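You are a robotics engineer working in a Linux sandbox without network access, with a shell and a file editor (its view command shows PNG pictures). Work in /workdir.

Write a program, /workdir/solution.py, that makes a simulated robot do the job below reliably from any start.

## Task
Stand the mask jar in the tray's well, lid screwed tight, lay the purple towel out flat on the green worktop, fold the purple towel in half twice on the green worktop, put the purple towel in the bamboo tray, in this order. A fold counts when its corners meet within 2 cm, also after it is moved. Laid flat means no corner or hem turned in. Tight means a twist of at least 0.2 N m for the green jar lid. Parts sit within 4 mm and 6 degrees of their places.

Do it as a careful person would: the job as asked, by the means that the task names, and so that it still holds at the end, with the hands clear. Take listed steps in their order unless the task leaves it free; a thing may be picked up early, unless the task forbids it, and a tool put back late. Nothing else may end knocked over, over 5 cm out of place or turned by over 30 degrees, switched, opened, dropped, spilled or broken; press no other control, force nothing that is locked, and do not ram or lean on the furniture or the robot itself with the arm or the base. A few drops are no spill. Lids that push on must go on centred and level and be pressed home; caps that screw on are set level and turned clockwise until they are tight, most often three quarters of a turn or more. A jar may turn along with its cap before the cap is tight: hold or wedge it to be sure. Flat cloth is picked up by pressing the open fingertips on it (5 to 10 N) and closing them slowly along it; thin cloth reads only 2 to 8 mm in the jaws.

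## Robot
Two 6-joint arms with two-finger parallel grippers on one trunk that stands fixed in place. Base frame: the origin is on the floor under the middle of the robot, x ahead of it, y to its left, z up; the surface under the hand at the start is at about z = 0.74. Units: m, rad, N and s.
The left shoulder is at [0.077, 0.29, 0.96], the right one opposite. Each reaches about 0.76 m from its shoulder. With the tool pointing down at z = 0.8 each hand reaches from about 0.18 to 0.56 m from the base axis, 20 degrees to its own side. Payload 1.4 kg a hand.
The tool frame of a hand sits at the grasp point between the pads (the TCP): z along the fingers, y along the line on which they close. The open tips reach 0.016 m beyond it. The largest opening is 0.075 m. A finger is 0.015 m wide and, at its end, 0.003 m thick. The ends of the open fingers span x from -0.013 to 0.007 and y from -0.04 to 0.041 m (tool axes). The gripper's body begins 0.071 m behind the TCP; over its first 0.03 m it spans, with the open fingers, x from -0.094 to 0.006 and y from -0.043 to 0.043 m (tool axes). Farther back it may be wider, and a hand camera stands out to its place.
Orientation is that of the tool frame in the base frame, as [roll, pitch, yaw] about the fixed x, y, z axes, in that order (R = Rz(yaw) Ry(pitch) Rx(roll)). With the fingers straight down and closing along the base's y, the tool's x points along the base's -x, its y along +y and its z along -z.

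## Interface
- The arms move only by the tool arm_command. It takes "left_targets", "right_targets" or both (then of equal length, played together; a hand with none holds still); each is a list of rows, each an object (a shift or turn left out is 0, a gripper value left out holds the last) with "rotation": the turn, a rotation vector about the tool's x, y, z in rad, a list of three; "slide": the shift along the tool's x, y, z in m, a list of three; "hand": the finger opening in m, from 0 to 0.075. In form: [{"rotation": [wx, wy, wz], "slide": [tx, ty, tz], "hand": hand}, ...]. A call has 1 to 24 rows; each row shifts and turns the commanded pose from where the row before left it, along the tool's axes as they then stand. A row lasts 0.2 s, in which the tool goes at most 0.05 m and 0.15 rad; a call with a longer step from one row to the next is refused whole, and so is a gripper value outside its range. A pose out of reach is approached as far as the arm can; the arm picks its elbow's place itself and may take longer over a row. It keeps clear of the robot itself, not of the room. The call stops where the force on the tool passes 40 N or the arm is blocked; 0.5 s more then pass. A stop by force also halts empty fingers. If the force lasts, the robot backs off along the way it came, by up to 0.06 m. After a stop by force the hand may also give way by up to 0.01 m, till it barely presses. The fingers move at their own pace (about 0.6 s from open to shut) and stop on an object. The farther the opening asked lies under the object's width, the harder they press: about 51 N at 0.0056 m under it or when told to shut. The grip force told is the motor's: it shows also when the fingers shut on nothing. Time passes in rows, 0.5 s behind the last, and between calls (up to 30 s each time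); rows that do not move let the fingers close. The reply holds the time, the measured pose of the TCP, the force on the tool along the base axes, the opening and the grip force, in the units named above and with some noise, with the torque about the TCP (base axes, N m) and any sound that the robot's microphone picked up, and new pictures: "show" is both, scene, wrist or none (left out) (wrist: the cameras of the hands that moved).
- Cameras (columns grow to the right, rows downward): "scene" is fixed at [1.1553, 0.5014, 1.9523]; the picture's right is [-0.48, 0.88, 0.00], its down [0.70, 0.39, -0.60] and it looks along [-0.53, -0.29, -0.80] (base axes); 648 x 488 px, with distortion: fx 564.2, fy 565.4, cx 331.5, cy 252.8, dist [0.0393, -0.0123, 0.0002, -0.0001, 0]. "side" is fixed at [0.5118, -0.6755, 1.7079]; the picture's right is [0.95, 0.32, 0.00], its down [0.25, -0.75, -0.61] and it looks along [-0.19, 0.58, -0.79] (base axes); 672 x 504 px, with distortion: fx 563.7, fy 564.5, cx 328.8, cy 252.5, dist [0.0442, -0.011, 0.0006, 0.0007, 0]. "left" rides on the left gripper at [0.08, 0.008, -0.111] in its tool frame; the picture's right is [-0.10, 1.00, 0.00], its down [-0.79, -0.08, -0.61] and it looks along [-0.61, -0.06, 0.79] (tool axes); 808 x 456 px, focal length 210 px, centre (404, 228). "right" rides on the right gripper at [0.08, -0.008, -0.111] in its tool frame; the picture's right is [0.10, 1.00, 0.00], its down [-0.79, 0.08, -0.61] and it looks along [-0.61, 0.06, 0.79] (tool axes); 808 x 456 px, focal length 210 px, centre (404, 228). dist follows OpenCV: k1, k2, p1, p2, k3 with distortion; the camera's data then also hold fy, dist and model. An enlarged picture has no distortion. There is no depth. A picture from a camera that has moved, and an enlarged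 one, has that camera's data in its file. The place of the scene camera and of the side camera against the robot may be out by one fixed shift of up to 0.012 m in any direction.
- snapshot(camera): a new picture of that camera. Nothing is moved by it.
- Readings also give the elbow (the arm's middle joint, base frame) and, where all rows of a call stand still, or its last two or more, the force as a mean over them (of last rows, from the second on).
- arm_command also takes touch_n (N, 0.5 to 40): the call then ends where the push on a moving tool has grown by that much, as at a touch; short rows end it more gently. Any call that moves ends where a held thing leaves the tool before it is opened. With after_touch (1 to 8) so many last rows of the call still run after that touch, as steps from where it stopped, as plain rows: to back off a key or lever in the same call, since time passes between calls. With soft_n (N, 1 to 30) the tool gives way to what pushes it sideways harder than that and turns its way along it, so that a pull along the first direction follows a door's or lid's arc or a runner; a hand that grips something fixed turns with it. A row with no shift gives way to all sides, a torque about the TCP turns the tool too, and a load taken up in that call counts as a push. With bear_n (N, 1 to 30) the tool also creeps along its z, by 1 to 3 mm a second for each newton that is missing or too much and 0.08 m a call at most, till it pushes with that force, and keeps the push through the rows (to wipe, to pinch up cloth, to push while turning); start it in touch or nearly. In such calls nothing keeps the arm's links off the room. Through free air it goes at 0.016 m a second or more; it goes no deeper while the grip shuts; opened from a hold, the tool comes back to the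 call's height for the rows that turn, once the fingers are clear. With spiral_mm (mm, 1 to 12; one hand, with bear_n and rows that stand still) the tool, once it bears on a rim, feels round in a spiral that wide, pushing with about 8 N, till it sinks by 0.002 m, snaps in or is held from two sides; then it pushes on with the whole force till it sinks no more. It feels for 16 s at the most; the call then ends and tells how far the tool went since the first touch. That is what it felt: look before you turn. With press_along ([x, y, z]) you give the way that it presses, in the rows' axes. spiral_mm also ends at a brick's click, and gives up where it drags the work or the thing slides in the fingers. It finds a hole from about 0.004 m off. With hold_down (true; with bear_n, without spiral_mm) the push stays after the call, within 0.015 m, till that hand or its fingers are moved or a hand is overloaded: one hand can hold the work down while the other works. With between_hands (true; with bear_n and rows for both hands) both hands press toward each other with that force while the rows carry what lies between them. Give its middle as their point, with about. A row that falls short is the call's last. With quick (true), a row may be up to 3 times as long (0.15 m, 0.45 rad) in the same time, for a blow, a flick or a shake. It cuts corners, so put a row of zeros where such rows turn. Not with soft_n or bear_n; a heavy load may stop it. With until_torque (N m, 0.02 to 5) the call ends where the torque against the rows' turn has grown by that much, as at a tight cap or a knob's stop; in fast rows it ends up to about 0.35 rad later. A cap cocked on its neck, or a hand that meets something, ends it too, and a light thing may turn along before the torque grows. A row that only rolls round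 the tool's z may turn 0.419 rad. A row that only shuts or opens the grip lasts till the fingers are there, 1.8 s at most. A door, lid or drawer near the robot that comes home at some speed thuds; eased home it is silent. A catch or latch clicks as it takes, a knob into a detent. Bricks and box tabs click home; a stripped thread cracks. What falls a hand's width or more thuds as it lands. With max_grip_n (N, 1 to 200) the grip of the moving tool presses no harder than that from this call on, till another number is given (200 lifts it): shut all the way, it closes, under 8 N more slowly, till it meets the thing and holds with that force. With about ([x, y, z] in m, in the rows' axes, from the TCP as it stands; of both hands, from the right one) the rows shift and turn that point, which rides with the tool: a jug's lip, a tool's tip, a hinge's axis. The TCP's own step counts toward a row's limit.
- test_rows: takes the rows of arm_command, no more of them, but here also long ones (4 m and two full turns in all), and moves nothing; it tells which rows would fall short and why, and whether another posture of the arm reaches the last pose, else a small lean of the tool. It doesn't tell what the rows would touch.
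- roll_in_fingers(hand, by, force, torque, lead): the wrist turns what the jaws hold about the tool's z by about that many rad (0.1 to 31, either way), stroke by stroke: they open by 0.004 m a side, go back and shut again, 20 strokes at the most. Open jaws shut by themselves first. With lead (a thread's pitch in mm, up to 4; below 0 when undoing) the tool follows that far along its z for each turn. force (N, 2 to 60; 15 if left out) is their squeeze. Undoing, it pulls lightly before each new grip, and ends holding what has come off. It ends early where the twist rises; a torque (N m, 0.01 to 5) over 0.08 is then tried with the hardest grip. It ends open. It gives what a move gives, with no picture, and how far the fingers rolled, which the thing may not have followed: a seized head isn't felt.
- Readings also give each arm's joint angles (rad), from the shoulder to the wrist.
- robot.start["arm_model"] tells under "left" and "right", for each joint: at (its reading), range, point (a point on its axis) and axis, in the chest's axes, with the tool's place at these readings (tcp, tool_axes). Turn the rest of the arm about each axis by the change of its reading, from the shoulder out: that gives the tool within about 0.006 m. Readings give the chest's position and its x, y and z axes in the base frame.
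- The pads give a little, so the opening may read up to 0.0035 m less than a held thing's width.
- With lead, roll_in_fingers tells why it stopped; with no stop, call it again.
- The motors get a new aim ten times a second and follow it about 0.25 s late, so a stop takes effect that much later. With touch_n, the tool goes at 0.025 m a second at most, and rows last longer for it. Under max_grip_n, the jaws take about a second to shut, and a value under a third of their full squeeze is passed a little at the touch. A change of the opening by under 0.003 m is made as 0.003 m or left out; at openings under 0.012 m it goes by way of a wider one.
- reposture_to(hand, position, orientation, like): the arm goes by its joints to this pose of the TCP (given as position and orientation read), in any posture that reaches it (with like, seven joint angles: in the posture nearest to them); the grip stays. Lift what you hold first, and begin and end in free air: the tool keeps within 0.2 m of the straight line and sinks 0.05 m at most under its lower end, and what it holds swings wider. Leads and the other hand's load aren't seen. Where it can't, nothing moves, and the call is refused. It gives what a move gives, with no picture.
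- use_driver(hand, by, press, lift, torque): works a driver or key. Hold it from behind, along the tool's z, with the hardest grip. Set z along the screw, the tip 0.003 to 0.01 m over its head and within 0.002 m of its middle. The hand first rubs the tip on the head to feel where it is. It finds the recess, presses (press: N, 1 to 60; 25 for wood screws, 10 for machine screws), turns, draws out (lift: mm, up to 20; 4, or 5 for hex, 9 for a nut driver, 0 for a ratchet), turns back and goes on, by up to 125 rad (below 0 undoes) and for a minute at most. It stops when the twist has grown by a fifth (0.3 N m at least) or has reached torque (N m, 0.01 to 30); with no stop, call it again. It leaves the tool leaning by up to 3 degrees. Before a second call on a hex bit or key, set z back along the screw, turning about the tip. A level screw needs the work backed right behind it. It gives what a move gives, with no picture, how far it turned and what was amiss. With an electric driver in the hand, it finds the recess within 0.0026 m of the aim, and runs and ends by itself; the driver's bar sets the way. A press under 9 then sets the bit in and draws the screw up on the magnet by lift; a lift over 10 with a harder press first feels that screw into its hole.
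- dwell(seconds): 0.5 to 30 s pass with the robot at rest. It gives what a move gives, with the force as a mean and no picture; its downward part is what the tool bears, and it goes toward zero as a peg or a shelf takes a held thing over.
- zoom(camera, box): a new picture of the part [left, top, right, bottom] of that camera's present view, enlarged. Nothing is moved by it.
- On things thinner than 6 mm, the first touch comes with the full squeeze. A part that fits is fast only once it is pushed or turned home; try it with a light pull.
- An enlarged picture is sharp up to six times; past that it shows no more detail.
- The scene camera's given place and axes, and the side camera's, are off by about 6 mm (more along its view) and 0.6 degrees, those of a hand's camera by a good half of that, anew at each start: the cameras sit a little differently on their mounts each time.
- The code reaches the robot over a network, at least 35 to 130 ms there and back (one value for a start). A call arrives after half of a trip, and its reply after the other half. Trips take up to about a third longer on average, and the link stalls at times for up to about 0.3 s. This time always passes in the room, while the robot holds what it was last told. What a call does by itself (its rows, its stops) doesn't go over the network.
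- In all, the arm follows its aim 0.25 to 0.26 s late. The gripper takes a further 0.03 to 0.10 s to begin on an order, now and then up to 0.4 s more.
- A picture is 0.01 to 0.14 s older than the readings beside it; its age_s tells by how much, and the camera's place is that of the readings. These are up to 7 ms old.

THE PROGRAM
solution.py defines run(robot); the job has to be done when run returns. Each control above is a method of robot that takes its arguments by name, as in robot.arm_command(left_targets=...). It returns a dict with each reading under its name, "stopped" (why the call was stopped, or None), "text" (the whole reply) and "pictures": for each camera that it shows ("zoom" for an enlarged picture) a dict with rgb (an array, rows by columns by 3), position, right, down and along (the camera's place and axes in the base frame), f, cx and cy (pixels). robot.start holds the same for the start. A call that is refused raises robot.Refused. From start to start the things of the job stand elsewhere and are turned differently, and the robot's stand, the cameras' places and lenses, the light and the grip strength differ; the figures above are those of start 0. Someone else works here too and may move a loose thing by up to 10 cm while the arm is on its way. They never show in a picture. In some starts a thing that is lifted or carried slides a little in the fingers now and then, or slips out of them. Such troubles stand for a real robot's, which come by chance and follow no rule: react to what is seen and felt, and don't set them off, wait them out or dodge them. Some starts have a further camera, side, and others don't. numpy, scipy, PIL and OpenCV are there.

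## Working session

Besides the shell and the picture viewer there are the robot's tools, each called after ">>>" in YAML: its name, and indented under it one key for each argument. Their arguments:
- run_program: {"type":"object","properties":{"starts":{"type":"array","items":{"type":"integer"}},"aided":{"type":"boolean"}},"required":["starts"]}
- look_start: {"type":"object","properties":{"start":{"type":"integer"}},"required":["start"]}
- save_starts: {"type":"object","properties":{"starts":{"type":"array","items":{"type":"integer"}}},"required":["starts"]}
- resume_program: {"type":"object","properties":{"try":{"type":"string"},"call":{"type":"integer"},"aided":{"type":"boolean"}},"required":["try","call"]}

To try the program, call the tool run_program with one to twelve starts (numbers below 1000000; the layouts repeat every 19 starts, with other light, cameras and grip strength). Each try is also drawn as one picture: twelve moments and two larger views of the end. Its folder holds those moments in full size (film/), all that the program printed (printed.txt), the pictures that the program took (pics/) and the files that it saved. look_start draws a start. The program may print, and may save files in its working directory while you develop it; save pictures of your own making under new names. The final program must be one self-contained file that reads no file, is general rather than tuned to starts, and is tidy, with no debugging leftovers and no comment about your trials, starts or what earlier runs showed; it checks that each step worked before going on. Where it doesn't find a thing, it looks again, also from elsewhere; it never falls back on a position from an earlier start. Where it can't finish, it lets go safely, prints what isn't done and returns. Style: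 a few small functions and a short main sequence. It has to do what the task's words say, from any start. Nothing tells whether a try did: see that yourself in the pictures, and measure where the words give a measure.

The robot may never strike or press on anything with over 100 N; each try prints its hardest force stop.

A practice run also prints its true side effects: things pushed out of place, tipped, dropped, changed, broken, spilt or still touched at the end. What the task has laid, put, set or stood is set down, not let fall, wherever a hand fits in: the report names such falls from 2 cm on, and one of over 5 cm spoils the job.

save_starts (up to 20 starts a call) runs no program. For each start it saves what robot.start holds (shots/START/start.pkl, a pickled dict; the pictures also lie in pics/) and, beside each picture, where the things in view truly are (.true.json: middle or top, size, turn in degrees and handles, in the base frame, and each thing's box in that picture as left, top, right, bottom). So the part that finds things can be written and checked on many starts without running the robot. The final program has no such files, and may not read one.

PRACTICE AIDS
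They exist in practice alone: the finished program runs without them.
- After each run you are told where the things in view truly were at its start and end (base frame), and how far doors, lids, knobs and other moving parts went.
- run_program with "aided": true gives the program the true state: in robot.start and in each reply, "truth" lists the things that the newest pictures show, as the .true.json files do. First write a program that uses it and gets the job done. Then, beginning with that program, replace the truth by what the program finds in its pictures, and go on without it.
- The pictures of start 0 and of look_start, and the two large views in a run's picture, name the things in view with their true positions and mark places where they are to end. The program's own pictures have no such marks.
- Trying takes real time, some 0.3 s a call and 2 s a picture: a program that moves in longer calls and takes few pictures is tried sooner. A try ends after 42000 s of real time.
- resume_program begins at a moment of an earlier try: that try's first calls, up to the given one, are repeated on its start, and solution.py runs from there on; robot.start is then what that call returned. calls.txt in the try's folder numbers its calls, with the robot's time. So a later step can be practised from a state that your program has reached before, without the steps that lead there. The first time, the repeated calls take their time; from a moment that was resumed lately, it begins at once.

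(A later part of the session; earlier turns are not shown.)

>>> run_program:
  starts: [424,425,426,427,428,429,430,431,432,433,434,435]

```text
start 424: the program ran to its end; ended at 2728 s after 1438 calls; force stops 0; side effects: none; picture: runs/140_start424/film.png
truly, at the start (base frame, m): mask jar middle [0.444, 0.321, 0.764], turned 47.0 degrees; green jar lid middle [0.365, 0.188, 0.747], turned 69.0 degrees; purple towel middle [0.416, 0.055, 0.765], its own corners [[0.322, 0.017, 0.743], [0.462, -0.07, 0.743], [0.534, 0.103, 0.743], [0.313, 0.085, 0.762]], 26% lying open; green worktop top [0.435, -0.012, 0.74], turned -90.0 degrees; tray top [0.301, -0.348, 0.745], turned -90.0 degrees; compact lid middle [0.305, 0.57, 0.814], turned to -0.0 degrees (shut 0.0, open 115.0); blush compact middle [0.305, 0.57, 0.805], turned -90.0 degrees; tester wipe middle [0.404, 0.517, 0.804], its own corners [[0.373, 0.55, 0.803], [0.375, 0.49, 0.803], [0.435, 0.484, 0.803], [0.433, 0.544, 0.803]], 100% lying open; stray mascara middle [0.395, 0.63, 0.86], turned 0.0 degrees; tester brush middle [0.338, 0.687, 0.808], turned 86.0 degrees; tester brush middle [0.338, 0.727, 0.808], turned 86.0 degrees; bamboo tray middle [0.337, -0.348, 0.753], turned -90.0 degrees; glass cloth middle [0.538, 0.588, 0.803], its own corners [[0.459, 0.66, 0.804], [0.467, 0.512, 0.803], [0.614, 0.517, 0.803], [0.606, 0.665, 0.803]], 100% lying open
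truly, at the end (base frame, m): mask jar middle [0.47, -0.348, 0.769], turned -53.0 degrees; green jar lid middle [0.47, -0.348, 0.79], turned 102.0 degrees; purple towel middle [0.304, -0.324, 0.758], its own corners [[0.201, -0.26, 0.748], [0.205, -0.263, 0.754], [0.201, -0.267, 0.759], [0.208, -0.261, 0.767]], 25% lying open; green worktop top [0.435, -0.012, 0.74], turned -90.0 degrees; tray top [0.301, -0.348, 0.745], turned -90.0 degrees; compact lid middle [0.305, 0.57, 0.814], turned to -0.0 degrees (shut 0.0, open 115.0); blush compact middle [0.305, 0.57, 0.805], turned -90.0 degrees; tester wipe middle [0.404, 0.517, 0.804], its own corners [[0.373, 0.55, 0.803], [0.375, 0.49, 0.803], [0.435, 0.484, 0.803], [0.433, 0.544, 0.803]], 100% lying open; bamboo tray middle [0.337, -0.348, 0.753], turned -90.0 degrees; stray mascara middle [0.395, 0.63, 0.86], turned 0.0 degrees; pink scent flask middle [0.275, -0.633, 0.774], turned -85.0 degrees; tester brush middle [0.338, 0.687, 0.808], turned 86.0 degrees; atomiser pump middle [0.425, -0.653, 0.782], turned -90.0 degrees; glass cloth middle [0.538, 0.588, 0.803], its own corners [[0.459, 0.66, 0.804], [0.467, 0.512, 0.803], [0.614, 0.517, 0.803], [0.606, 0.665, 0.803]], 100% lying open; tester brush middle [0.338, 0.727, 0.808], turned 86.0 degrees; purple scent flask middle [0.291, -0.703, 0.774], turned -87.0 degrees
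truly, parts that move: compact lid turns from 0 (shut) to 115 (open) degrees: -0 at the start, -0 to -0 on the way, -0 at the end
The corners don't meet closely enough: the towel is folded anew.
The corners have come apart: the towel is folded anew.
The corners don't meet closely enough: the towel is folded anew.
Trying again: a hand was stopped over the towel
Trying again: a hand was stopped over the towel
The corners don't meet closely enough: the towel is folded anew.
Trying again: the fingers missed the towel
The corners don't meet closely enough: the towel is folded anew.
The closed jar stands in the well, and the folded towel lies in the tray.

start 425: the program ran to its end; ended at 521 s after 320 calls; force stops 0; side effects: none; picture: runs/140_start425/film.png
truly, at the start (base frame, m): mask jar middle [0.315, 0.23, 0.764], turned 95.0 degrees; green jar lid middle [0.519, 0.296, 0.747], turned -33.0 degrees; purple towel middle [0.552, 0.049, 0.764], its own corners [[0.462, 0.003, 0.743], [0.617, -0.064, 0.743], [0.69, 0.079, 0.754], [0.458, 0.025, 0.762]], 26% lying open; green worktop top [0.535, -0.012, 0.74], turned -90.0 degrees; tray top [0.401, -0.348, 0.745], turned -90.0 degrees; compact lid middle [0.405, 0.57, 0.814], turned to -0.0 degrees (shut 0.0, open 115.0); blush compact middle [0.405, 0.57, 0.805], turned -90.0 degrees; stray mascara middle [0.495, 0.63, 0.86], turned 0.0 degrees; tester wipe middle [0.504, 0.517, 0.804], its own corners [[0.473, 0.55, 0.803], [0.475, 0.49, 0.803], [0.535, 0.484, 0.803], [0.533, 0.544, 0.803]], 100% lying open; bamboo tray middle [0.437, -0.348, 0.753], turned -90.0 degrees; tester brush middle [0.438, 0.687, 0.808], turned 86.0 degrees; tester brush middle [0.438, 0.727, 0.808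], turned 86.0 degrees
truly, at the end (base frame, m): mask jar middle [0.571, -0.348, 0.769], turned -45.0 degrees; green jar lid middle [0.571, -0.348, 0.791], turned -64.0 degrees; purple towel middle [0.402, -0.324, 0.757], its own corners [[0.295, -0.263, 0.76], [0.305, -0.26, 0.765], [0.296, -0.261, 0.748], [0.294, -0.262, 0.754]], 26% lying open; green worktop top [0.535, -0.012, 0.74], turned -90.0 degrees; tray top [0.401, -0.347, 0.745], turned -90.0 degrees; compact lid middle [0.405, 0.57, 0.814], turned to -0.0 degrees (shut 0.0, open 115.0); blush compact middle [0.405, 0.57, 0.805], turned -90.0 degrees; bamboo tray middle [0.437, -0.347, 0.753], turned -90.0 degrees; tester wipe middle [0.504, 0.517, 0.804], its own corners [[0.473, 0.55, 0.803], [0.475, 0.49, 0.803], [0.535, 0.484, 0.803], [0.533, 0.544, 0.803]], 100% lying open; pink scent flask middle [0.375, -0.633, 0.774], turned -85.0 degrees; stray mascara middle [0.495, 0.63, 0.86], turned 0.0 degrees; tester brush middle [0.438, 0.687, 0.808], turned 86.0 degrees; purple scent flask middle [0.391, -0.703, 0.774], turned -87.0 degrees; atomiser pump middle [0.525, -0.653, 0.782], turned -90.0 degrees; tester brush middle [0.438, 0.727, 0.808], turned 86.0 degrees; atomiser pump middle [0.525, -0.703, 0.782], turned -90.0 degrees
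truly, parts that move: compact lid turns from 0 (shut) to 115 (open) degrees: -0 at the start, -0 to -0 on the way, -0 at the end
The closed jar stands in the well, and the folded towel lies in the tray.

start 426: the program ran to its end; ended at 805 s after 472 calls; force stops 0; side effects: none; picture: runs/140_start426/film.png
truly, at the start (base frame, m): mask jar middle [0.354, 0.429, 0.764], turned 153.0 degrees; green jar lid middle [0.437, 0.304, 0.747], turned 157.0 degrees; purple towel middle [0.411, 0.114, 0.766], its own corners [[0.325, 0.094, 0.743], [0.444, -0.008, 0.743], [0.517, 0.142, 0.748], [0.324, 0.095, 0.792]], 24% lying open; green worktop top [0.485, 0.038, 0.74], turned -90.0 degrees; tray top [0.351, -0.298, 0.745], turned -90.0 degrees; bamboo tray middle [0.387, -0.298, 0.753], turned -90.0 degrees; tester wipe middle [0.454, 0.567, 0.804], its own corners [[0.423, 0.6, 0.803], [0.425, 0.54, 0.803], [0.485, 0.534, 0.803], [0.483, 0.594, 0.803]], 100% lying open; compact lid middle [0.355, 0.62, 0.814], turned to -0.0 degrees (shut 0.0, open 115.0)
truly, at the end (base frame, m): mask jar middle [0.52, -0.298, 0.769], turned -14.0 degrees; green jar lid middle [0.52, -0.298, 0.791], turned 162.0 degrees; purple towel middle [0.353, -0.275, 0.757], its own corners [[0.258, -0.208, 0.771], [0.245, -0.211, 0.763], [0.247, -0.215, 0.753], [0.248, -0.218, 0.748]], 26% lying open; green worktop top [0.485, 0.038, 0.74], turned -90.0 degrees; tray top [0.351, -0.297, 0.745], turned -90.0 degrees; compact lid middle [0.355, 0.62, 0.814], turned to -0.0 degrees (shut 0.0, open 115.0); blush compact middle [0.355, 0.62, 0.805], turned -90.0 degrees; pink scent flask middle [0.325, -0.583, 0.774], turned -85.0 degrees; bamboo tray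 middle [0.387, -0.297, 0.753], turned -90.0 degrees; tester wipe middle [0.454, 0.567, 0.804], its own corners [[0.423, 0.6, 0.803], [0.425, 0.54, 0.803], [0.485, 0.534, 0.803], [0.483, 0.594, 0.803]], 100% lying open; purple scent flask middle [0.341, -0.653, 0.774], turned -87.0 degrees; stray mascara middle [0.445, 0.68, 0.86], turned 0.0 degrees; atomiser pump middle [0.475, -0.603, 0.782], turned -90.0 degrees; atomiser pump middle [0.475, -0.653, 0.782], turned -90.0 degrees; pump holder middle [0.475, -0.653, 0.769], turned -90.0 degrees; tester brush middle [0.388, 0.737, 0.808], turned 86.0 degrees
truly, parts that move: compact lid turns from 0 (shut) to 115 (open) degrees: -0 at the start, -0 to -0 on the way, -0 at the end
Trying again: a hand was stopped on its way
The fold is not true: the towel is spread out again.
The closed jar stands in the well, and the folded towel lies in the tray.

start 427: the program ran to its end; ended at 2663 s after 1405 calls; force stops 0; side effects: none; picture: runs/140_start427/film.png
truly, at the start (base frame, m): mask jar middle [0.371, 0.307, 0.764], turned 146.0 degrees; green jar lid middle [0.294, 0.088, 0.747], turned -149.0 degrees; purple towel middle [0.428, 0.023, 0.763], its own corners [[0.337, -0.041, 0.743], [0.503, -0.078, 0.743], [0.504, 0.11, 0.756], [0.35, -0.041, 0.781]], 26% lying open; green worktop top [0.485, -0.062, 0.74], turned -90.0 degrees; tray top [0.351, -0.397, 0.745], turned -90.0 degrees; bamboo tray middle [0.387, -0.397, 0.753], turned -90.0 degrees
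truly, at the end (base frame, m): mask jar middle [0.52, -0.398, 0.769], turned 44.0 degrees; green jar lid middle [0.52, -0.398, 0.79], turned -109.0 degrees; purple towel middle [0.361, -0.376, 0.758], its own corners [[0.253, -0.321, 0.76], [0.259, -0.314, 0.769], [0.263, -0.31, 0.749], [0.261, -0.311, 0.758]], 26% lying open; green worktop top [0.485, -0.062, 0.74], turned -90.0 degrees; tray top [0.351, -0.398, 0.745], turned -90.0 degrees; compact lid middle [0.355, 0.52, 0.814], turned to -0.0 degrees (shut 0.0, open 115.0); blush compact middle [0.355, 0.52, 0.805], turned -90.0 degrees; tester wipe middle [0.454, 0.467, 0.804], its own corners [[0.423, 0.5, 0.803], [0.425, 0.44, 0.803], [0.485, 0.434, 0.803], [0.483, 0.494, 0.803]], 100% lying open; stray mascara middle [0.445, 0.58, 0.86], turned 0.0 degrees; bamboo tray middle [0.387, -0.398, 0.753], turned -90.0 degrees; tester brush middle [0.388, 0.637, 0.808], turned 86.0 degrees; tester brush middle [0.388, 0.677, 0.808], turned 86.0 degrees; pink scent flask middle [0.325, -0.683, 0.774], turned -85.0 degrees; glass cloth middle [0.588, 0.538, 0.803], its own corners [[0.509, 0.61, 0.804], [0.517, 0.462, 0.803], [0.664, 0.467, 0.803], [0.656, 0.615, 0.803]], 100% lying open; atomiser pump middle [0.475, -0.703, 0.782], turned -90.0 degrees; purple scent flask middle [0.341, -0.753, 0.774], turned -87.0 degrees
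truly, parts that move: compact lid turns from 0 (shut) to 115 (open) degrees: -0 at the start, -0 to -0 on the way, -0 at the end
Trying again: the fingers missed the towel
The fold is not true: the towel is spread out again.
The corners don't meet closely enough: the towel is folded anew.
The corners don't meet closely enough: the towel is folded anew.
Trying again: a hand was stopped over the towel
The corners have come apart: the towel is folded anew.
Trying again: the towel was lost on the way
The corners don't meet closely enough: the towel is folded anew.
Trying again: the fingers missed the towel
Trying again: the towel was lost on the way
The closed jar stands in the well, and the folded towel lies in the tray.

start 428: the program ran to its end; ended at 514 s after 311 calls; force stops 0; side effects: none; picture: runs/140_start428/film.png
truly, at the start (base frame, m): mask jar middle [0.444, 0.243, 0.764], turned 123.0 degrees; green jar lid middle [0.353, 0.292, 0.747], turned 148.0 degrees; purple towel middle [0.441, 0.039, 0.766], its own corners [[0.352, 0.016, 0.743], [0.477, -0.083, 0.743], [0.558, 0.067, 0.755], [0.346, 0.032, 0.777]], 25% lying open; green worktop top [0.535, -0.012, 0.74], turned -90.0 degrees; tray top [0.401, -0.348, 0.745], turned -90.0 degrees; compact lid middle [0.405, 0.57, 0.814], turned to -0.0 degrees (shut 0.0, open 115.0); blush compact middle [0.405, 0.57, 0.805], turned -90.0 degrees; tester wipe middle [0.504, 0.517, 0.804], its own corners [[0.473, 0.55, 0.803], [0.475, 0.49, 0.803], [0.535, 0.484, 0.803], [0.533, 0.544, 0.803]], 100% lying open; stray mascara middle [0.495, 0.63, 0.86], turned 0.0 degrees; tester brush middle [0.438, 0.687, 0.808], turned 86.0 degrees; bamboo tray middle [0.437, -0.348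, 0.753], turned -90.0 degrees; tester brush middle [0.438, 0.727, 0.808], turned 86.0 degrees; glass cloth middle [0.638, 0.588, 0.803], its own corners [[0.559, 0.66, 0.804], [0.567, 0.512, 0.803], [0.714, 0.517, 0.803], [0.706, 0.665, 0.803]], 100% lying open
truly, at the end (base frame, m): mask jar middle [0.572, -0.348, 0.769], turned 11.0 degrees; green jar lid middle [0.572, -0.348, 0.791], turned 163.0 degrees; purple towel middle [0.409, -0.324, 0.757], its own corners [[0.298, -0.264, 0.76], [0.312, -0.26, 0.766], [0.305, -0.263, 0.748], [0.3, -0.266, 0.755]], 26% lying open; green worktop top [0.535, -0.012, 0.74], turned -90.0 degrees; tray top [0.402, -0.348, 0.745], turned -90.0 degrees; compact lid middle [0.405, 0.57, 0.814], turned to -0.0 degrees (shut 0.0, open 115.0); blush compact middle [0.405, 0.57, 0.805], turned -90.0 degrees; bamboo tray middle [0.438, -0.348, 0.753], turned -90.0 degrees; tester wipe middle [0.504, 0.517, 0.804], its own corners [[0.473, 0.55, 0.803], [0.475, 0.49, 0.803], [0.535, 0.484, 0.803], [0.533, 0.544, 0.803]], 100% lying open; pink scent flask middle [0.375, -0.633, 0.774], turned -85.0 degrees; stray mascara middle [0.495, 0.63, 0.86], turned 0.0 degrees; tester brush middle [0.438, 0.687, 0.808], turned 86.0 degrees; purple scent flask middle [0.391, -0.703, 0.774], turned -87.0 degrees; atomiser pump middle [0.525, -0.653, 0.782], turned -90.0 degrees; tester brush middle [0.438, 0.727, 0.808], turned 86.0 degrees; atomiser pump middle [0.525, -0.703, 0.782], turned -90.0 degrees
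truly, parts that move: compact lid turns from 0 (shut) to 115 (open) degrees: -0 at the start, -0 to -0 on the way, -0 at the end
The closed jar stands in the well, and the folded towel lies in the tray.

start 429: the program ran to its end; ended at 603 s after 360 calls; force stops 0; side effects: none; picture: runs/140_start429/film.png
truly, at the start (base frame, m): mask jar middle [0.498, 0.17, 0.764], turned 72.0 degrees; green jar lid middle [0.252, 0.165, 0.747], turned -137.0 degrees; purple towel middle [0.394, 0.081, 0.764], its own corners [[0.312, 0.024, 0.743], [0.472, -0.017, 0.743], [0.531, 0.095, 0.743], [0.301, 0.04, 0.759]], 26% lying open; green worktop top [0.435, -0.062, 0.74], turned -90.0 degrees; tray top [0.301, -0.397, 0.745], turned -90.0 degrees; compact lid middle [0.305, 0.52, 0.814], turned to -0.0 degrees (shut 0.0, open 115.0); blush compact middle [0.305, 0.52, 0.805], turned -90.0 degrees; tester wipe middle [0.404, 0.467, 0.804], its own corners [[0.373, 0.5, 0.803], [0.375, 0.44, 0.803], [0.435, 0.434, 0.803], [0.433, 0.494, 0.803]], 100% lying open; stray mascara middle [0.395, 0.58, 0.86], turned 0.0 degrees; tester brush middle [0.338, 0.637, 0.808], turned 86.0 degrees; tester brush middle [0.338, 0.677, 0.808], turned 86.0 degrees; glass cloth middle [0.538, 0.538, 0.803], its own corners [[0.459, 0.61, 0.804], [0.467, 0.462, 0.803], [0.614, 0.467, 0.803], [0.606, 0.615, 0.803]], 100% lying open; bamboo tray middle [0.337, -0.397, 0.753], turned -90.0 degrees
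truly, at the end (base frame, m): mask jar middle [0.47, -0.397, 0.769], turned -66.0 degrees; green jar lid middle [0.47, -0.397, 0.791], turned -82.0 degrees; purple towel middle [0.307, -0.373, 0.758], its own corners [[0.197, -0.313, 0.759], [0.205, -0.308, 0.77], [0.205, -0.31, 0.748], [0.206, -0.311, 0.754]], 25% lying open; green worktop top [0.435, -0.062, 0.74], turned -90.0 degrees; tray top [0.301, -0.397, 0.745], turned -90.0 degrees; compact lid middle [0.305, 0.52, 0.814], turned to -0.0 degrees (shut 0.0, open 115.0); blush compact middle [0.305, 0.52, 0.805], turned -90.0 degrees; tester wipe middle [0.404, 0.467, 0.804], its own corners [[0.373, 0.5, 0.803], [0.375, 0.44, 0.803], [0.435, 0.434, 0.803], [0.433, 0.494, 0.803]], 100% lying open; stray mascara middle [0.395, 0.58, 0.86], turned 0.0 degrees; bamboo tray middle [0.337, -0.397, 0.753], turned -90.0 degrees; tester brush middle [0.338, 0.637, 0.808], turned 86.0 degrees; tester brush middle [0.338, 0.677, 0.808], turned 86.0 degrees; glass cloth middle [0.538, 0.538, 0.803], its own corners [[0.459, 0.61, 0.804], [0.467, 0.462, 0.803], [0.614, 0.467, 0.803], [0.606, 0.615, 0.803]], 100% lying open; pink scent flask middle [0.275, -0.683, 0.774], turned -85.0 degrees; atomiser pump middle [0.425, -0.703, 0.782], turned -90.0 degrees; purple scent flask middle [0.291, -0.753, 0.774], turned -87.0 degrees
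truly, parts that move: compact lid turns from 0 (shut) to 115 (open) degrees: -0 at the start, -0 to -0 on the way, -0 at the end; shaker cup turns from 0 (shut) to 360 (open) degrees: -0 at the start, -0 to -0 on the way, -0 at the end
The closed jar stands in the well, and the folded towel lies in the tray.

start 430: the program ran to its end; ended at 1962 s after 1069 calls; force stops 0; side effects: none; picture: runs/140_start430/film.png
truly, at the start (base frame, m): mask jar middle [0.484, 0.354, 0.764], turned 58.0 degrees; green jar lid middle [0.19, 0.397, 0.747], turned -4.0 degrees; purple towel middle [0.372, 0.141, 0.764], its own corners [[0.296, 0.06, 0.743], [0.467, 0.053, 0.743], [0.499, 0.21, 0.747], [0.288, 0.091, 0.762]], 26% lying open; green worktop top [0.435, 0.038, 0.74], turned -90.0 degrees; tray top [0.301, -0.298, 0.745], turned -90.0 degrees; compact lid middle [0.305, 0.62, 0.814], turned to -0.0 degrees (shut 0.0, open 115.0); blush compact middle [0.305, 0.62, 0.805], turned -90.0 degrees; tester wipe middle [0.404, 0.567, 0.804], its own corners [[0.373, 0.6, 0.803], [0.375, 0.54, 0.803], [0.435, 0.534, 0.803], [0.433, 0.594, 0.803]], 100% lying open; stray mascara middle [0.395, 0.68, 0.86], turned 0.0 degrees; tester brush middle [0.338, 0.737, 0.808], turned 86.0 degrees; bamboo tray middle [0.337, -0.298, 0.753], turned -90.0 degrees; tester brush middle [0.338, 0.777, 0.808], turned 86.0 degrees; glass cloth middle [0.538, 0.638, 0.803], its own corners [[0.459, 0.71, 0.804], [0.467, 0.562, 0.803], [0.614, 0.567, 0.803], [0.606, 0.715, 0.803]], 100% lying open
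truly, at the end (base frame, m): mask jar middle [0.47, -0.298, 0.769], turned -52.0 degrees; green jar lid middle [0.47, -0.298, 0.791], turned -22.0 degrees; purple towel middle [0.299, -0.275, 0.757], its own corners [[0.193, -0.218, 0.748], [0.187, -0.219, 0.753], [0.19, -0.215, 0.759], [0.204, -0.21, 0.766]], 26% lying open; green worktop top [0.435, 0.038, 0.74], turned -90.0 degrees; tray top [0.301, -0.298, 0.745], turned -90.0 degrees; tester wipe middle [0.404, 0.567, 0.804], its own corners [[0.373, 0.6, 0.803], [0.375, 0.54, 0.803], [0.435, 0.534, 0.803], [0.433, 0.594, 0.803]], 100% lying open; bamboo tray middle [0.337, -0.298, 0.753], turned -90.0 degrees; compact lid middle [0.305, 0.62, 0.814], turned to -0.0 degrees (shut 0.0, open 115.0); blush compact middle [0.305, 0.62, 0.805], turned -90.0 degrees; pink scent flask middle [0.275, -0.583, 0.774], turned -85.0 degrees; atomiser pump middle [0.425, -0.603, 0.782], turned -90.0 degrees; stray mascara middle [0.395, 0.68, 0.86], turned 0.0 degrees; purple scent flask middle [0.291, -0.653, 0.774], turned -87.0 degrees; atomiser pump middle [0.425, -0.653, 0.782], turned -90.0 degrees; pump holder middle [0.425, -0.653, 0.769], turned -90.0 degrees; tester brush middle [0.338, 0.737, 0.808], turned 86.0 degrees
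truly, parts that move: compact lid turns from 0 (shut) to 115 (open) degrees: -0 at the start, -0 to -0 on the way, -0 at the end; shaker cup turns from 0 (shut) to 360 (open) degrees: -0 at the start, -0 to -0 on the way, -0 at the end; power switch turns from -12 (shut) to 12 (open) degrees: -12 at the start, -12 to -12 on the way, -12 at the end
Trying again: a hand was stopped on its way
The corners don't meet closely enough: the towel is folded anew.
Trying again: the towel was not found
Trying again: the towel was not found
Trying again: the towel was not found
Trying again: the towel was not found
Trying again: the towel was not found
Trying again: the towel was not found
Trying again: the towel was not found
Trying again: the towel was not found
Trying again: the towel was not found
Trying again: the towel was not found
Trying again: the towel was not found
Trying again: the towel was not found
Trying again: the towel was not found
The corners don't meet closely enough: the towel is folded anew.
The closed jar stands in the well, and the folded towel lies in the tray.

start 431: the program ran to its end; ended at 467 s after 315 calls; force stops 0; side effects: none; picture: runs/140_start431/film.png
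truly, at the start (base frame, m): mask jar middle [0.328, 0.376, 0.764], turned -78.0 degrees; green jar lid middle [0.495, 0.354, 0.747], turned 57.0 degrees; purple towel middle [0.368, 0.01, 0.766], its own corners [[0.296, -0.061, 0.743], [0.461, -0.083, 0.743], [0.45, 0.109, 0.743], [0.284, -0.035, 0.769]], 26% lying open; green worktop top [0.435, -0.012, 0.74], turned -90.0 degrees; tray top [0.301, -0.348, 0.745], turned -90.0 degrees; compact lid middle [0.305, 0.57, 0.814], turned to -0.0 degrees (shut 0.0, open 115.0); blush compact middle [0.305, 0.57, 0.805], turned -90.0 degrees; tester wipe middle [0.404, 0.517, 0.804], its own corners [[0.373, 0.55, 0.803], [0.375, 0.49, 0.803], [0.435, 0.484, 0.803], [0.433, 0.544, 0.803]], 100% lying open; stray mascara middle [0.395, 0.63, 0.86], turned 0.0 degrees; tester brush middle [0.338, 0.687, 0.808], turned 86.0 degrees; tester brush middle [0.338, 0.727, 0.808], turned 86.0 degrees; glass cloth middle [0.538, 0.588, 0.803], its own corners [[0.459, 0.66, 0.804], [0.467, 0.512, 0.803], [0.614, 0.517, 0.803], [0.606, 0.665, 0.803]], 100% lying open; bamboo tray middle [0.337, -0.348, 0.753], turned -90.0 degrees
truly, at the end (base frame, m): mask jar middle [0.47, -0.348, 0.769], turned 173.0 degrees; green jar lid middle [0.47, -0.348, 0.791], turned 138.0 degrees; purple towel middle [0.302, -0.324, 0.757], its own corners [[0.193, -0.262, 0.761], [0.206, -0.26, 0.766], [0.2, -0.261, 0.748], [0.197, -0.261, 0.754]], 25% lying open; green worktop top [0.435, -0.012, 0.74], turned -90.0 degrees; tray top [0.3, -0.348, 0.745], turned -90.0 degrees; compact lid middle [0.305, 0.57, 0.814], turned to -0.0 degrees (shut 0.0, open 115.0); blush compact middle [0.305, 0.57, 0.805], turned -90.0 degrees; tester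 wipe middle [0.404, 0.517, 0.804], its own corners [[0.373, 0.55, 0.803], [0.375, 0.49, 0.803], [0.435, 0.484, 0.803], [0.433, 0.544, 0.803]], 100% lying open; bamboo tray middle [0.336, -0.348, 0.753], turned -90.0 degrees; stray mascara middle [0.395, 0.63, 0.86], turned 0.0 degrees; pink scent flask middle [0.275, -0.633, 0.774], turned -85.0 degrees; tester brush middle [0.338, 0.687, 0.808], turned 86.0 degrees; atomiser pump middle [0.425, -0.653, 0.782], turned -90.0 degrees; glass cloth middle [0.538, 0.588, 0.803], its own corners [[0.459, 0.66, 0.804], [0.467, 0.512, 0.803], [0.614, 0.517, 0.803], [0.606, 0.665, 0.803]], 100% lying open; purple scent flask middle [0.291, -0.703, 0.774], turned -87.0 degrees; tester brush middle [0.338, 0.727, 0.808], turned 86.0 degrees
truly, parts that move: compact lid turns from 0 (shut) to 115 (open) degrees: -0 at the start, -0 to -0 on the way, -0 at the end
Trying again: the lid isn't where it was seen
The closed jar stands in the well, and the folded towel lies in the tray.

start 432: the program ran to its end; ended at 911 s after 527 calls; force stops 0; side effects: none; picture: runs/140_start432/film.png
truly, at the start (base frame, m): mask jar middle [0.506, 0.336, 0.764], turned 11.0 degrees; green jar lid middle [0.432, 0.227, 0.747], turned -24.0 degrees; purple towel middle [0.466, 0.062, 0.762], its own corners [[0.374, 0.005, 0.743], [0.54, -0.039, 0.743], [0.602, 0.11, 0.743], [0.375, 0.006, 0.769]], 27% lying open; green worktop top [0.535, -0.012, 0.74], turned -90.0 degrees; tray top [0.401, -0.348, 0.745], turned -90.0 degrees; compact lid middle [0.405, 0.57, 0.814], turned to -0.0 degrees (shut 0.0, open 115.0); blush compact middle [0.405, 0.57, 0.805], turned -90.0 degrees; tester wipe middle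 [0.504, 0.517, 0.804], its own corners [[0.473, 0.55, 0.803], [0.475, 0.49, 0.803], [0.535, 0.484, 0.803], [0.533, 0.544, 0.803]], 100% lying open; stray mascara middle [0.495, 0.63, 0.86], turned 0.0 degrees; tester brush middle [0.438, 0.687, 0.808], turned 86.0 degrees; tester brush middle [0.438, 0.727, 0.808], turned 86.0 degrees; bamboo tray middle [0.437, -0.348, 0.753], turned -90.0 degrees; glass cloth middle [0.638, 0.588, 0.803], its own corners [[0.559, 0.66, 0.804], [0.567, 0.512, 0.803], [0.714, 0.517, 0.803], [0.706, 0.665, 0.803]], 100% lying open
truly, at the end (base frame, m): mask jar middle [0.571, -0.346, 0.769], turned -97.0 degrees; green jar lid middle [0.571, -0.346, 0.791], turned -4.0 degrees; purple towel middle [0.409, -0.323, 0.757], its own corners [[0.305, -0.261, 0.767], [0.296, -0.26, 0.759], [0.302, -0.268, 0.754], [0.309, -0.261, 0.752]], 26% lying open; green worktop top [0.535, -0.012, 0.74], turned -90.0 degrees; tray top [0.401, -0.347, 0.745], turned -90.0 degrees; compact lid middle [0.405, 0.57, 0.814], turned to -0.0 degrees (shut 0.0, open 115.0); blush compact middle [0.405, 0.57, 0.805], turned -90.0 degrees; bamboo tray middle [0.437, -0.347, 0.753], turned -90.0 degrees; tester wipe middle [0.504, 0.517, 0.804], its own corners [[0.473, 0.55, 0.803], [0.475, 0.49, 0.803], [0.535, 0.484, 0.803], [0.533, 0.544, 0.803]], 100% lying open; pink scent flask middle [0.375, -0.633, 0.774], turned -85.0 degrees; stray mascara middle [0.495, 0.63, 0.86], turned 0.0 degrees; tester brush middle [0.438, 0.687, 0.808], turned 86.0 degrees; purple scent flask middle [0.391, -0.703, 0.774], turned -87.0 degrees; atomiser pump middle [0.525, -0.653, 0.782], turned -90.0 degrees; tester brush middle [0.438, 0.727, 0.808], turned 86.0 degrees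; atomiser pump middle [0.525, -0.703, 0.782], turned -90.0 degrees
truly, parts that move: compact lid turns from 0 (shut) to 115 (open) degrees: -0 at the start, -0 to -0 on the way, -0 at the end; shaker cup turns from 0 (shut) to 360 (open) degrees: -0 at the start, -0 to -0 on the way, -0 at the end
The corners don't meet closely enough: the towel is folded anew.
The closed jar stands in the well, and the folded towel lies in the tray.

start 433: the program ran to its end; ended at 1523 s after 813 calls; force stops 0; side effects: none; picture: runs/140_start433/film.png
truly, at the start (base frame, m): mask jar middle [0.674, 0.35, 0.764], turned -63.0 degrees; green jar lid middle [0.506, 0.318, 0.747], turned 99.0 degrees; purple towel middle [0.498, 0.033, 0.764], its own corners [[0.412, 0.013, 0.743], [0.532, -0.09, 0.743], [0.633, 0.034, 0.759], [0.398, 0.012, 0.777]], 27% lying open; green worktop top [0.535, 0.038, 0.74], turned -90.0 degrees; tray top [0.401, -0.298, 0.745], turned -90.0 degrees; compact lid middle [0.405, 0.62, 0.814], turned to -0.0 degrees (shut 0.0, open 115.0); blush compact middle [0.405, 0.62, 0.805], turned -90.0 degrees; bamboo tray middle [0.437, -0.298, 0.753], turned -90.0 degrees; tester wipe middle [0.504, 0.567, 0.804], its own corners [[0.473, 0.6, 0.803], [0.475, 0.54, 0.803], [0.535, 0.534, 0.803], [0.533, 0.594, 0.803]], 100% lying open; stray mascara middle [0.495, 0.68, 0.86], turned 0.0 degrees; tester brush middle [0.438, 0.737, 0.808], turned 86.0 degrees; tester brush middle [0.438, 0.777, 0.808], turned 86.0 degrees
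truly, at the end (base frame, m): mask jar middle [0.571, -0.298, 0.769], turned -123.0 degrees; green jar lid middle [0.571, -0.298, 0.791], turned -169.0 degrees; purple towel middle [0.406, -0.275, 0.757], its own corners [[0.295, -0.21, 0.759], [0.311, -0.21, 0.764], [0.301, -0.222, 0.748], [0.299, -0.216, 0.754]], 27% lying open; green worktop top [0.535, 0.038, 0.74], turned -90.0 degrees; tray top [0.401, -0.298, 0.745], turned -90.0 degrees; pink scent flask middle [0.375, -0.583, 0.774], turned -85.0 degrees; compact lid middle [0.405, 0.62, 0.814], turned to -0.0 degrees (shut 0.0, open 115.0); blush compact middle [0.405, 0.62, 0.805], turned -90.0 degrees; bamboo tray middle [0.437, -0.298, 0.753], turned -90.0 degrees; tester wipe middle [0.504, 0.567, 0.804], its own corners [[0.473, 0.6, 0.803], [0.475, 0.54, 0.803], [0.535, 0.534, 0.803], [0.533, 0.594, 0.803]], 100% lying open; purple scent flask middle [0.391, -0.653, 0.774], turned -87.0 degrees; atomiser pump middle [0.525, -0.603, 0.782], turned -90.0 degrees; stray mascara middle [0.495, 0.68, 0.86], turned 0.0 degrees; atomiser pump middle [0.525, -0.653, 0.782], turned -90.0 degrees; teal scent flask middle [0.383, -0.722, 0.774], turned -97.0 degrees; pump holder middle [0.525, -0.653, 0.769], turned -90.0 degrees
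truly, parts that move: compact lid turns from 0 (shut) to 115 (open) degrees: -0 at the start, -0 to -0 on the way, -0 at the end
Trying again: a hand was stopped on its way
Trying again: a hand was stopped on its way
The corners don't meet closely enough: the towel is folded anew.
The corners don't meet closely enough: the towel is folded anew.
The closed jar stands in the well, and the folded towel lies in the tray.

start 434: the program ran to its end; ended at 571 s after 2811 calls; force stops 0; side effects: none; picture: runs/140_start434/film.png
truly, at the start (base frame, m): mask jar middle [0.365, 0.344, 0.764], turned -161.0 degrees; green jar lid middle [0.238, 0.479, 0.747], turned -127.0 degrees; purple towel middle [0.407, 0.213, 0.765], its own corners [[0.326, 0.16, 0.743], [0.48, 0.102, 0.743], [0.52, 0.29, 0.743], [0.307, 0.196, 0.777]], 27% lying open; green worktop top [0.435, 0.088, 0.74], turned -90.0 degrees; tray top [0.301, -0.248, 0.745], turned -90.0 degrees; bamboo tray middle [0.337, -0.248, 0.753], turned -90.0 degrees
truly, at the end (base frame, m): mask jar middle [0.268, 0.005, 0.764], turned 89.0 degrees; green jar lid middle [0.268, 0.005, 0.786], turned -100.0 degrees; purple towel middle [0.407, 0.213, 0.765], its own corners [[0.326, 0.16, 0.743], [0.48, 0.102, 0.743], [0.52, 0.29, 0.743], [0.307, 0.196, 0.777]], 27% lying open; green worktop top [0.435, 0.088, 0.74], turned -90.0 degrees; tray top [0.301, -0.248, 0.745], turned -90.0 degrees; pink scent flask middle [0.275, -0.533, 0.774], turned -85.0 degrees; atomiser pump middle [0.425, -0.553, 0.782], turned -90.0 degrees; purple scent flask middle [0.291, -0.603, 0.774], turned -87.0 degrees; bamboo tray middle [0.337, -0.248, 0.753], turned -90.0 degrees; tester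 wipe middle [0.404, 0.617, 0.804], its own corners [[0.373, 0.65, 0.803], [0.375, 0.59, 0.803], [0.435, 0.584, 0.803], [0.433, 0.644, 0.803]], 100% lying open; atomiser pump middle [0.425, -0.603, 0.782], turned -90.0 degrees; compact lid middle [0.305, 0.67, 0.814], turned to -0.0 degrees (shut 0.0, open 115.0); blush compact middle [0.305, 0.67, 0.805], turned -90.0 degrees; pump holder middle [0.425, -0.603, 0.769], turned -90.0 degrees; teal scent flask middle [0.283, -0.672, 0.774], turned -97.0 degrees; atomiser pump middle [0.425, -0.653, 0.782], turned -90.0 degrees
truly, parts that move: compact lid turns from 0 (shut) to 115 (open) degrees: -0 at the start, -0 to -0 on the way, -0 at the end
Trying again: the closed jar slipped out of the fingers
Trying again: no way was found to take the closed jar
Trying again: no way was found to take the closed jar
Trying again: no way was found to take the closed jar
Trying again: no way was found to take the closed jar
Trying again: no way was found to take the closed jar
Trying again: no way was found to take the closed jar
Trying again: no way was found to take the closed jar
Trying again: no way was found to take the closed jar
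Trying again: no way was found to take the closed jar
Trying again: no way was found to take the closed jar
Trying again: no way was found to take the closed jar
Trying again: no way was found to take the closed jar
Trying again: no way was found to take the closed jar
Not done: screwing the lid tight and standing the jar in the well; laying the towel flat, folding it twice and putting it in the tray; making sure that the jar still stands in the well

start 435: the program ran to its end; ended at 908 s after 486 calls; force stops 0; side effects: none; picture: runs/140_start435/film.png
truly, at the start (base frame, m): mask jar middle [0.545, 0.267, 0.764], turned -86.0 degrees; green jar lid middle [0.253, 0.324, 0.747], turned 68.0 degrees; purple towel middle [0.439, 0.132, 0.765], its own corners [[0.364, 0.059, 0.743], [0.528, 0.044, 0.743], [0.533, 0.218, 0.766], [0.354, 0.078, 0.773]], 26% lying open; green worktop top [0.435, 0.038, 0.74], turned -90.0 degrees; tray top [0.301, -0.298, 0.745], turned -90.0 degrees; compact lid middle [0.305, 0.62, 0.814], turned to -0.0 degrees (shut 0.0, open 115.0); blush compact middle [0.305, 0.62, 0.805], turned -90.0 degrees; tester wipe middle [0.404, 0.567, 0.804], its own corners [[0.373, 0.6, 0.803], [0.375, 0.54, 0.803], [0.435, 0.534, 0.803], [0.433, 0.594, 0.803]], 100% lying open; stray mascara middle [0.395, 0.68, 0.86], turned 0.0 degrees; tester brush middle [0.338, 0.737, 0.808], turned 86.0 degrees; bamboo tray middle [0.337, -0.298, 0.753], turned -90.0 degrees; tester brush middle [0.338, 0.777, 0.808], turned 86.0 degrees; glass cloth middle [0.538, 0.638, 0.803], its own corners [[0.459, 0.71, 0.804], [0.467, 0.562, 0.803], [0.614, 0.567, 0.803], [0.606, 0.715, 0.803]], 100% lying open
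truly, at the end (base frame, m): mask jar middle [0.47, -0.298, 0.769], turned -27.0 degrees; green jar lid middle [0.47, -0.298, 0.792], turned 72.0 degrees; purple towel middle [0.306, -0.278, 0.758], its own corners [[0.2, -0.222, 0.754], [0.204, -0.21, 0.748], [0.21, -0.214, 0.766], [0.202, -0.218, 0.764]], 26% lying open; green worktop top [0.435, 0.038, 0.74], turned -90.0 degrees; tray top [0.301, -0.298, 0.745], turned -90.0 degrees; tester wipe middle [0.404, 0.567, 0.804], its own corners [[0.373, 0.6, 0.803], [0.375, 0.54, 0.803], [0.435, 0.534, 0.803], [0.433, 0.594, 0.803]], 100% lying open; compact lid middle [0.305, 0.62, 0.814], turned to -0.0 degrees (shut 0.0, open 115.0); pink scent flask middle [0.275, -0.583, 0.774], turned -85.0 degrees; bamboo tray middle [0.337, -0.298, 0.753], turned -90.0 degrees; blush compact middle [0.305, 0.62, 0.805], turned -90.0 degrees; atomiser pump middle [0.425, -0.603, 0.782], turned -90.0 degrees; stray mascara middle [0.395, 0.68, 0.86], turned 0.0 degrees; purple scent flask middle [0.291, -0.653, 0.774], turned -87.0 degrees; atomiser pump middle [0.425, -0.653, 0.782], turned -90.0 degrees; pump holder middle [0.425, -0.653, 0.769], turned -90.0 degrees; atomiser pump middle [0.425, -0.703, 0.782], turned -90.0 degrees
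truly, parts that move: compact lid turns from 0 (shut) to 115 (open) degrees: -0 at the start, -0 to -0 on the way, -0 at the end
Trying again: the jar isn't where it was seen
The closed jar stands in the well, and the folded towel lies in the tray.
```

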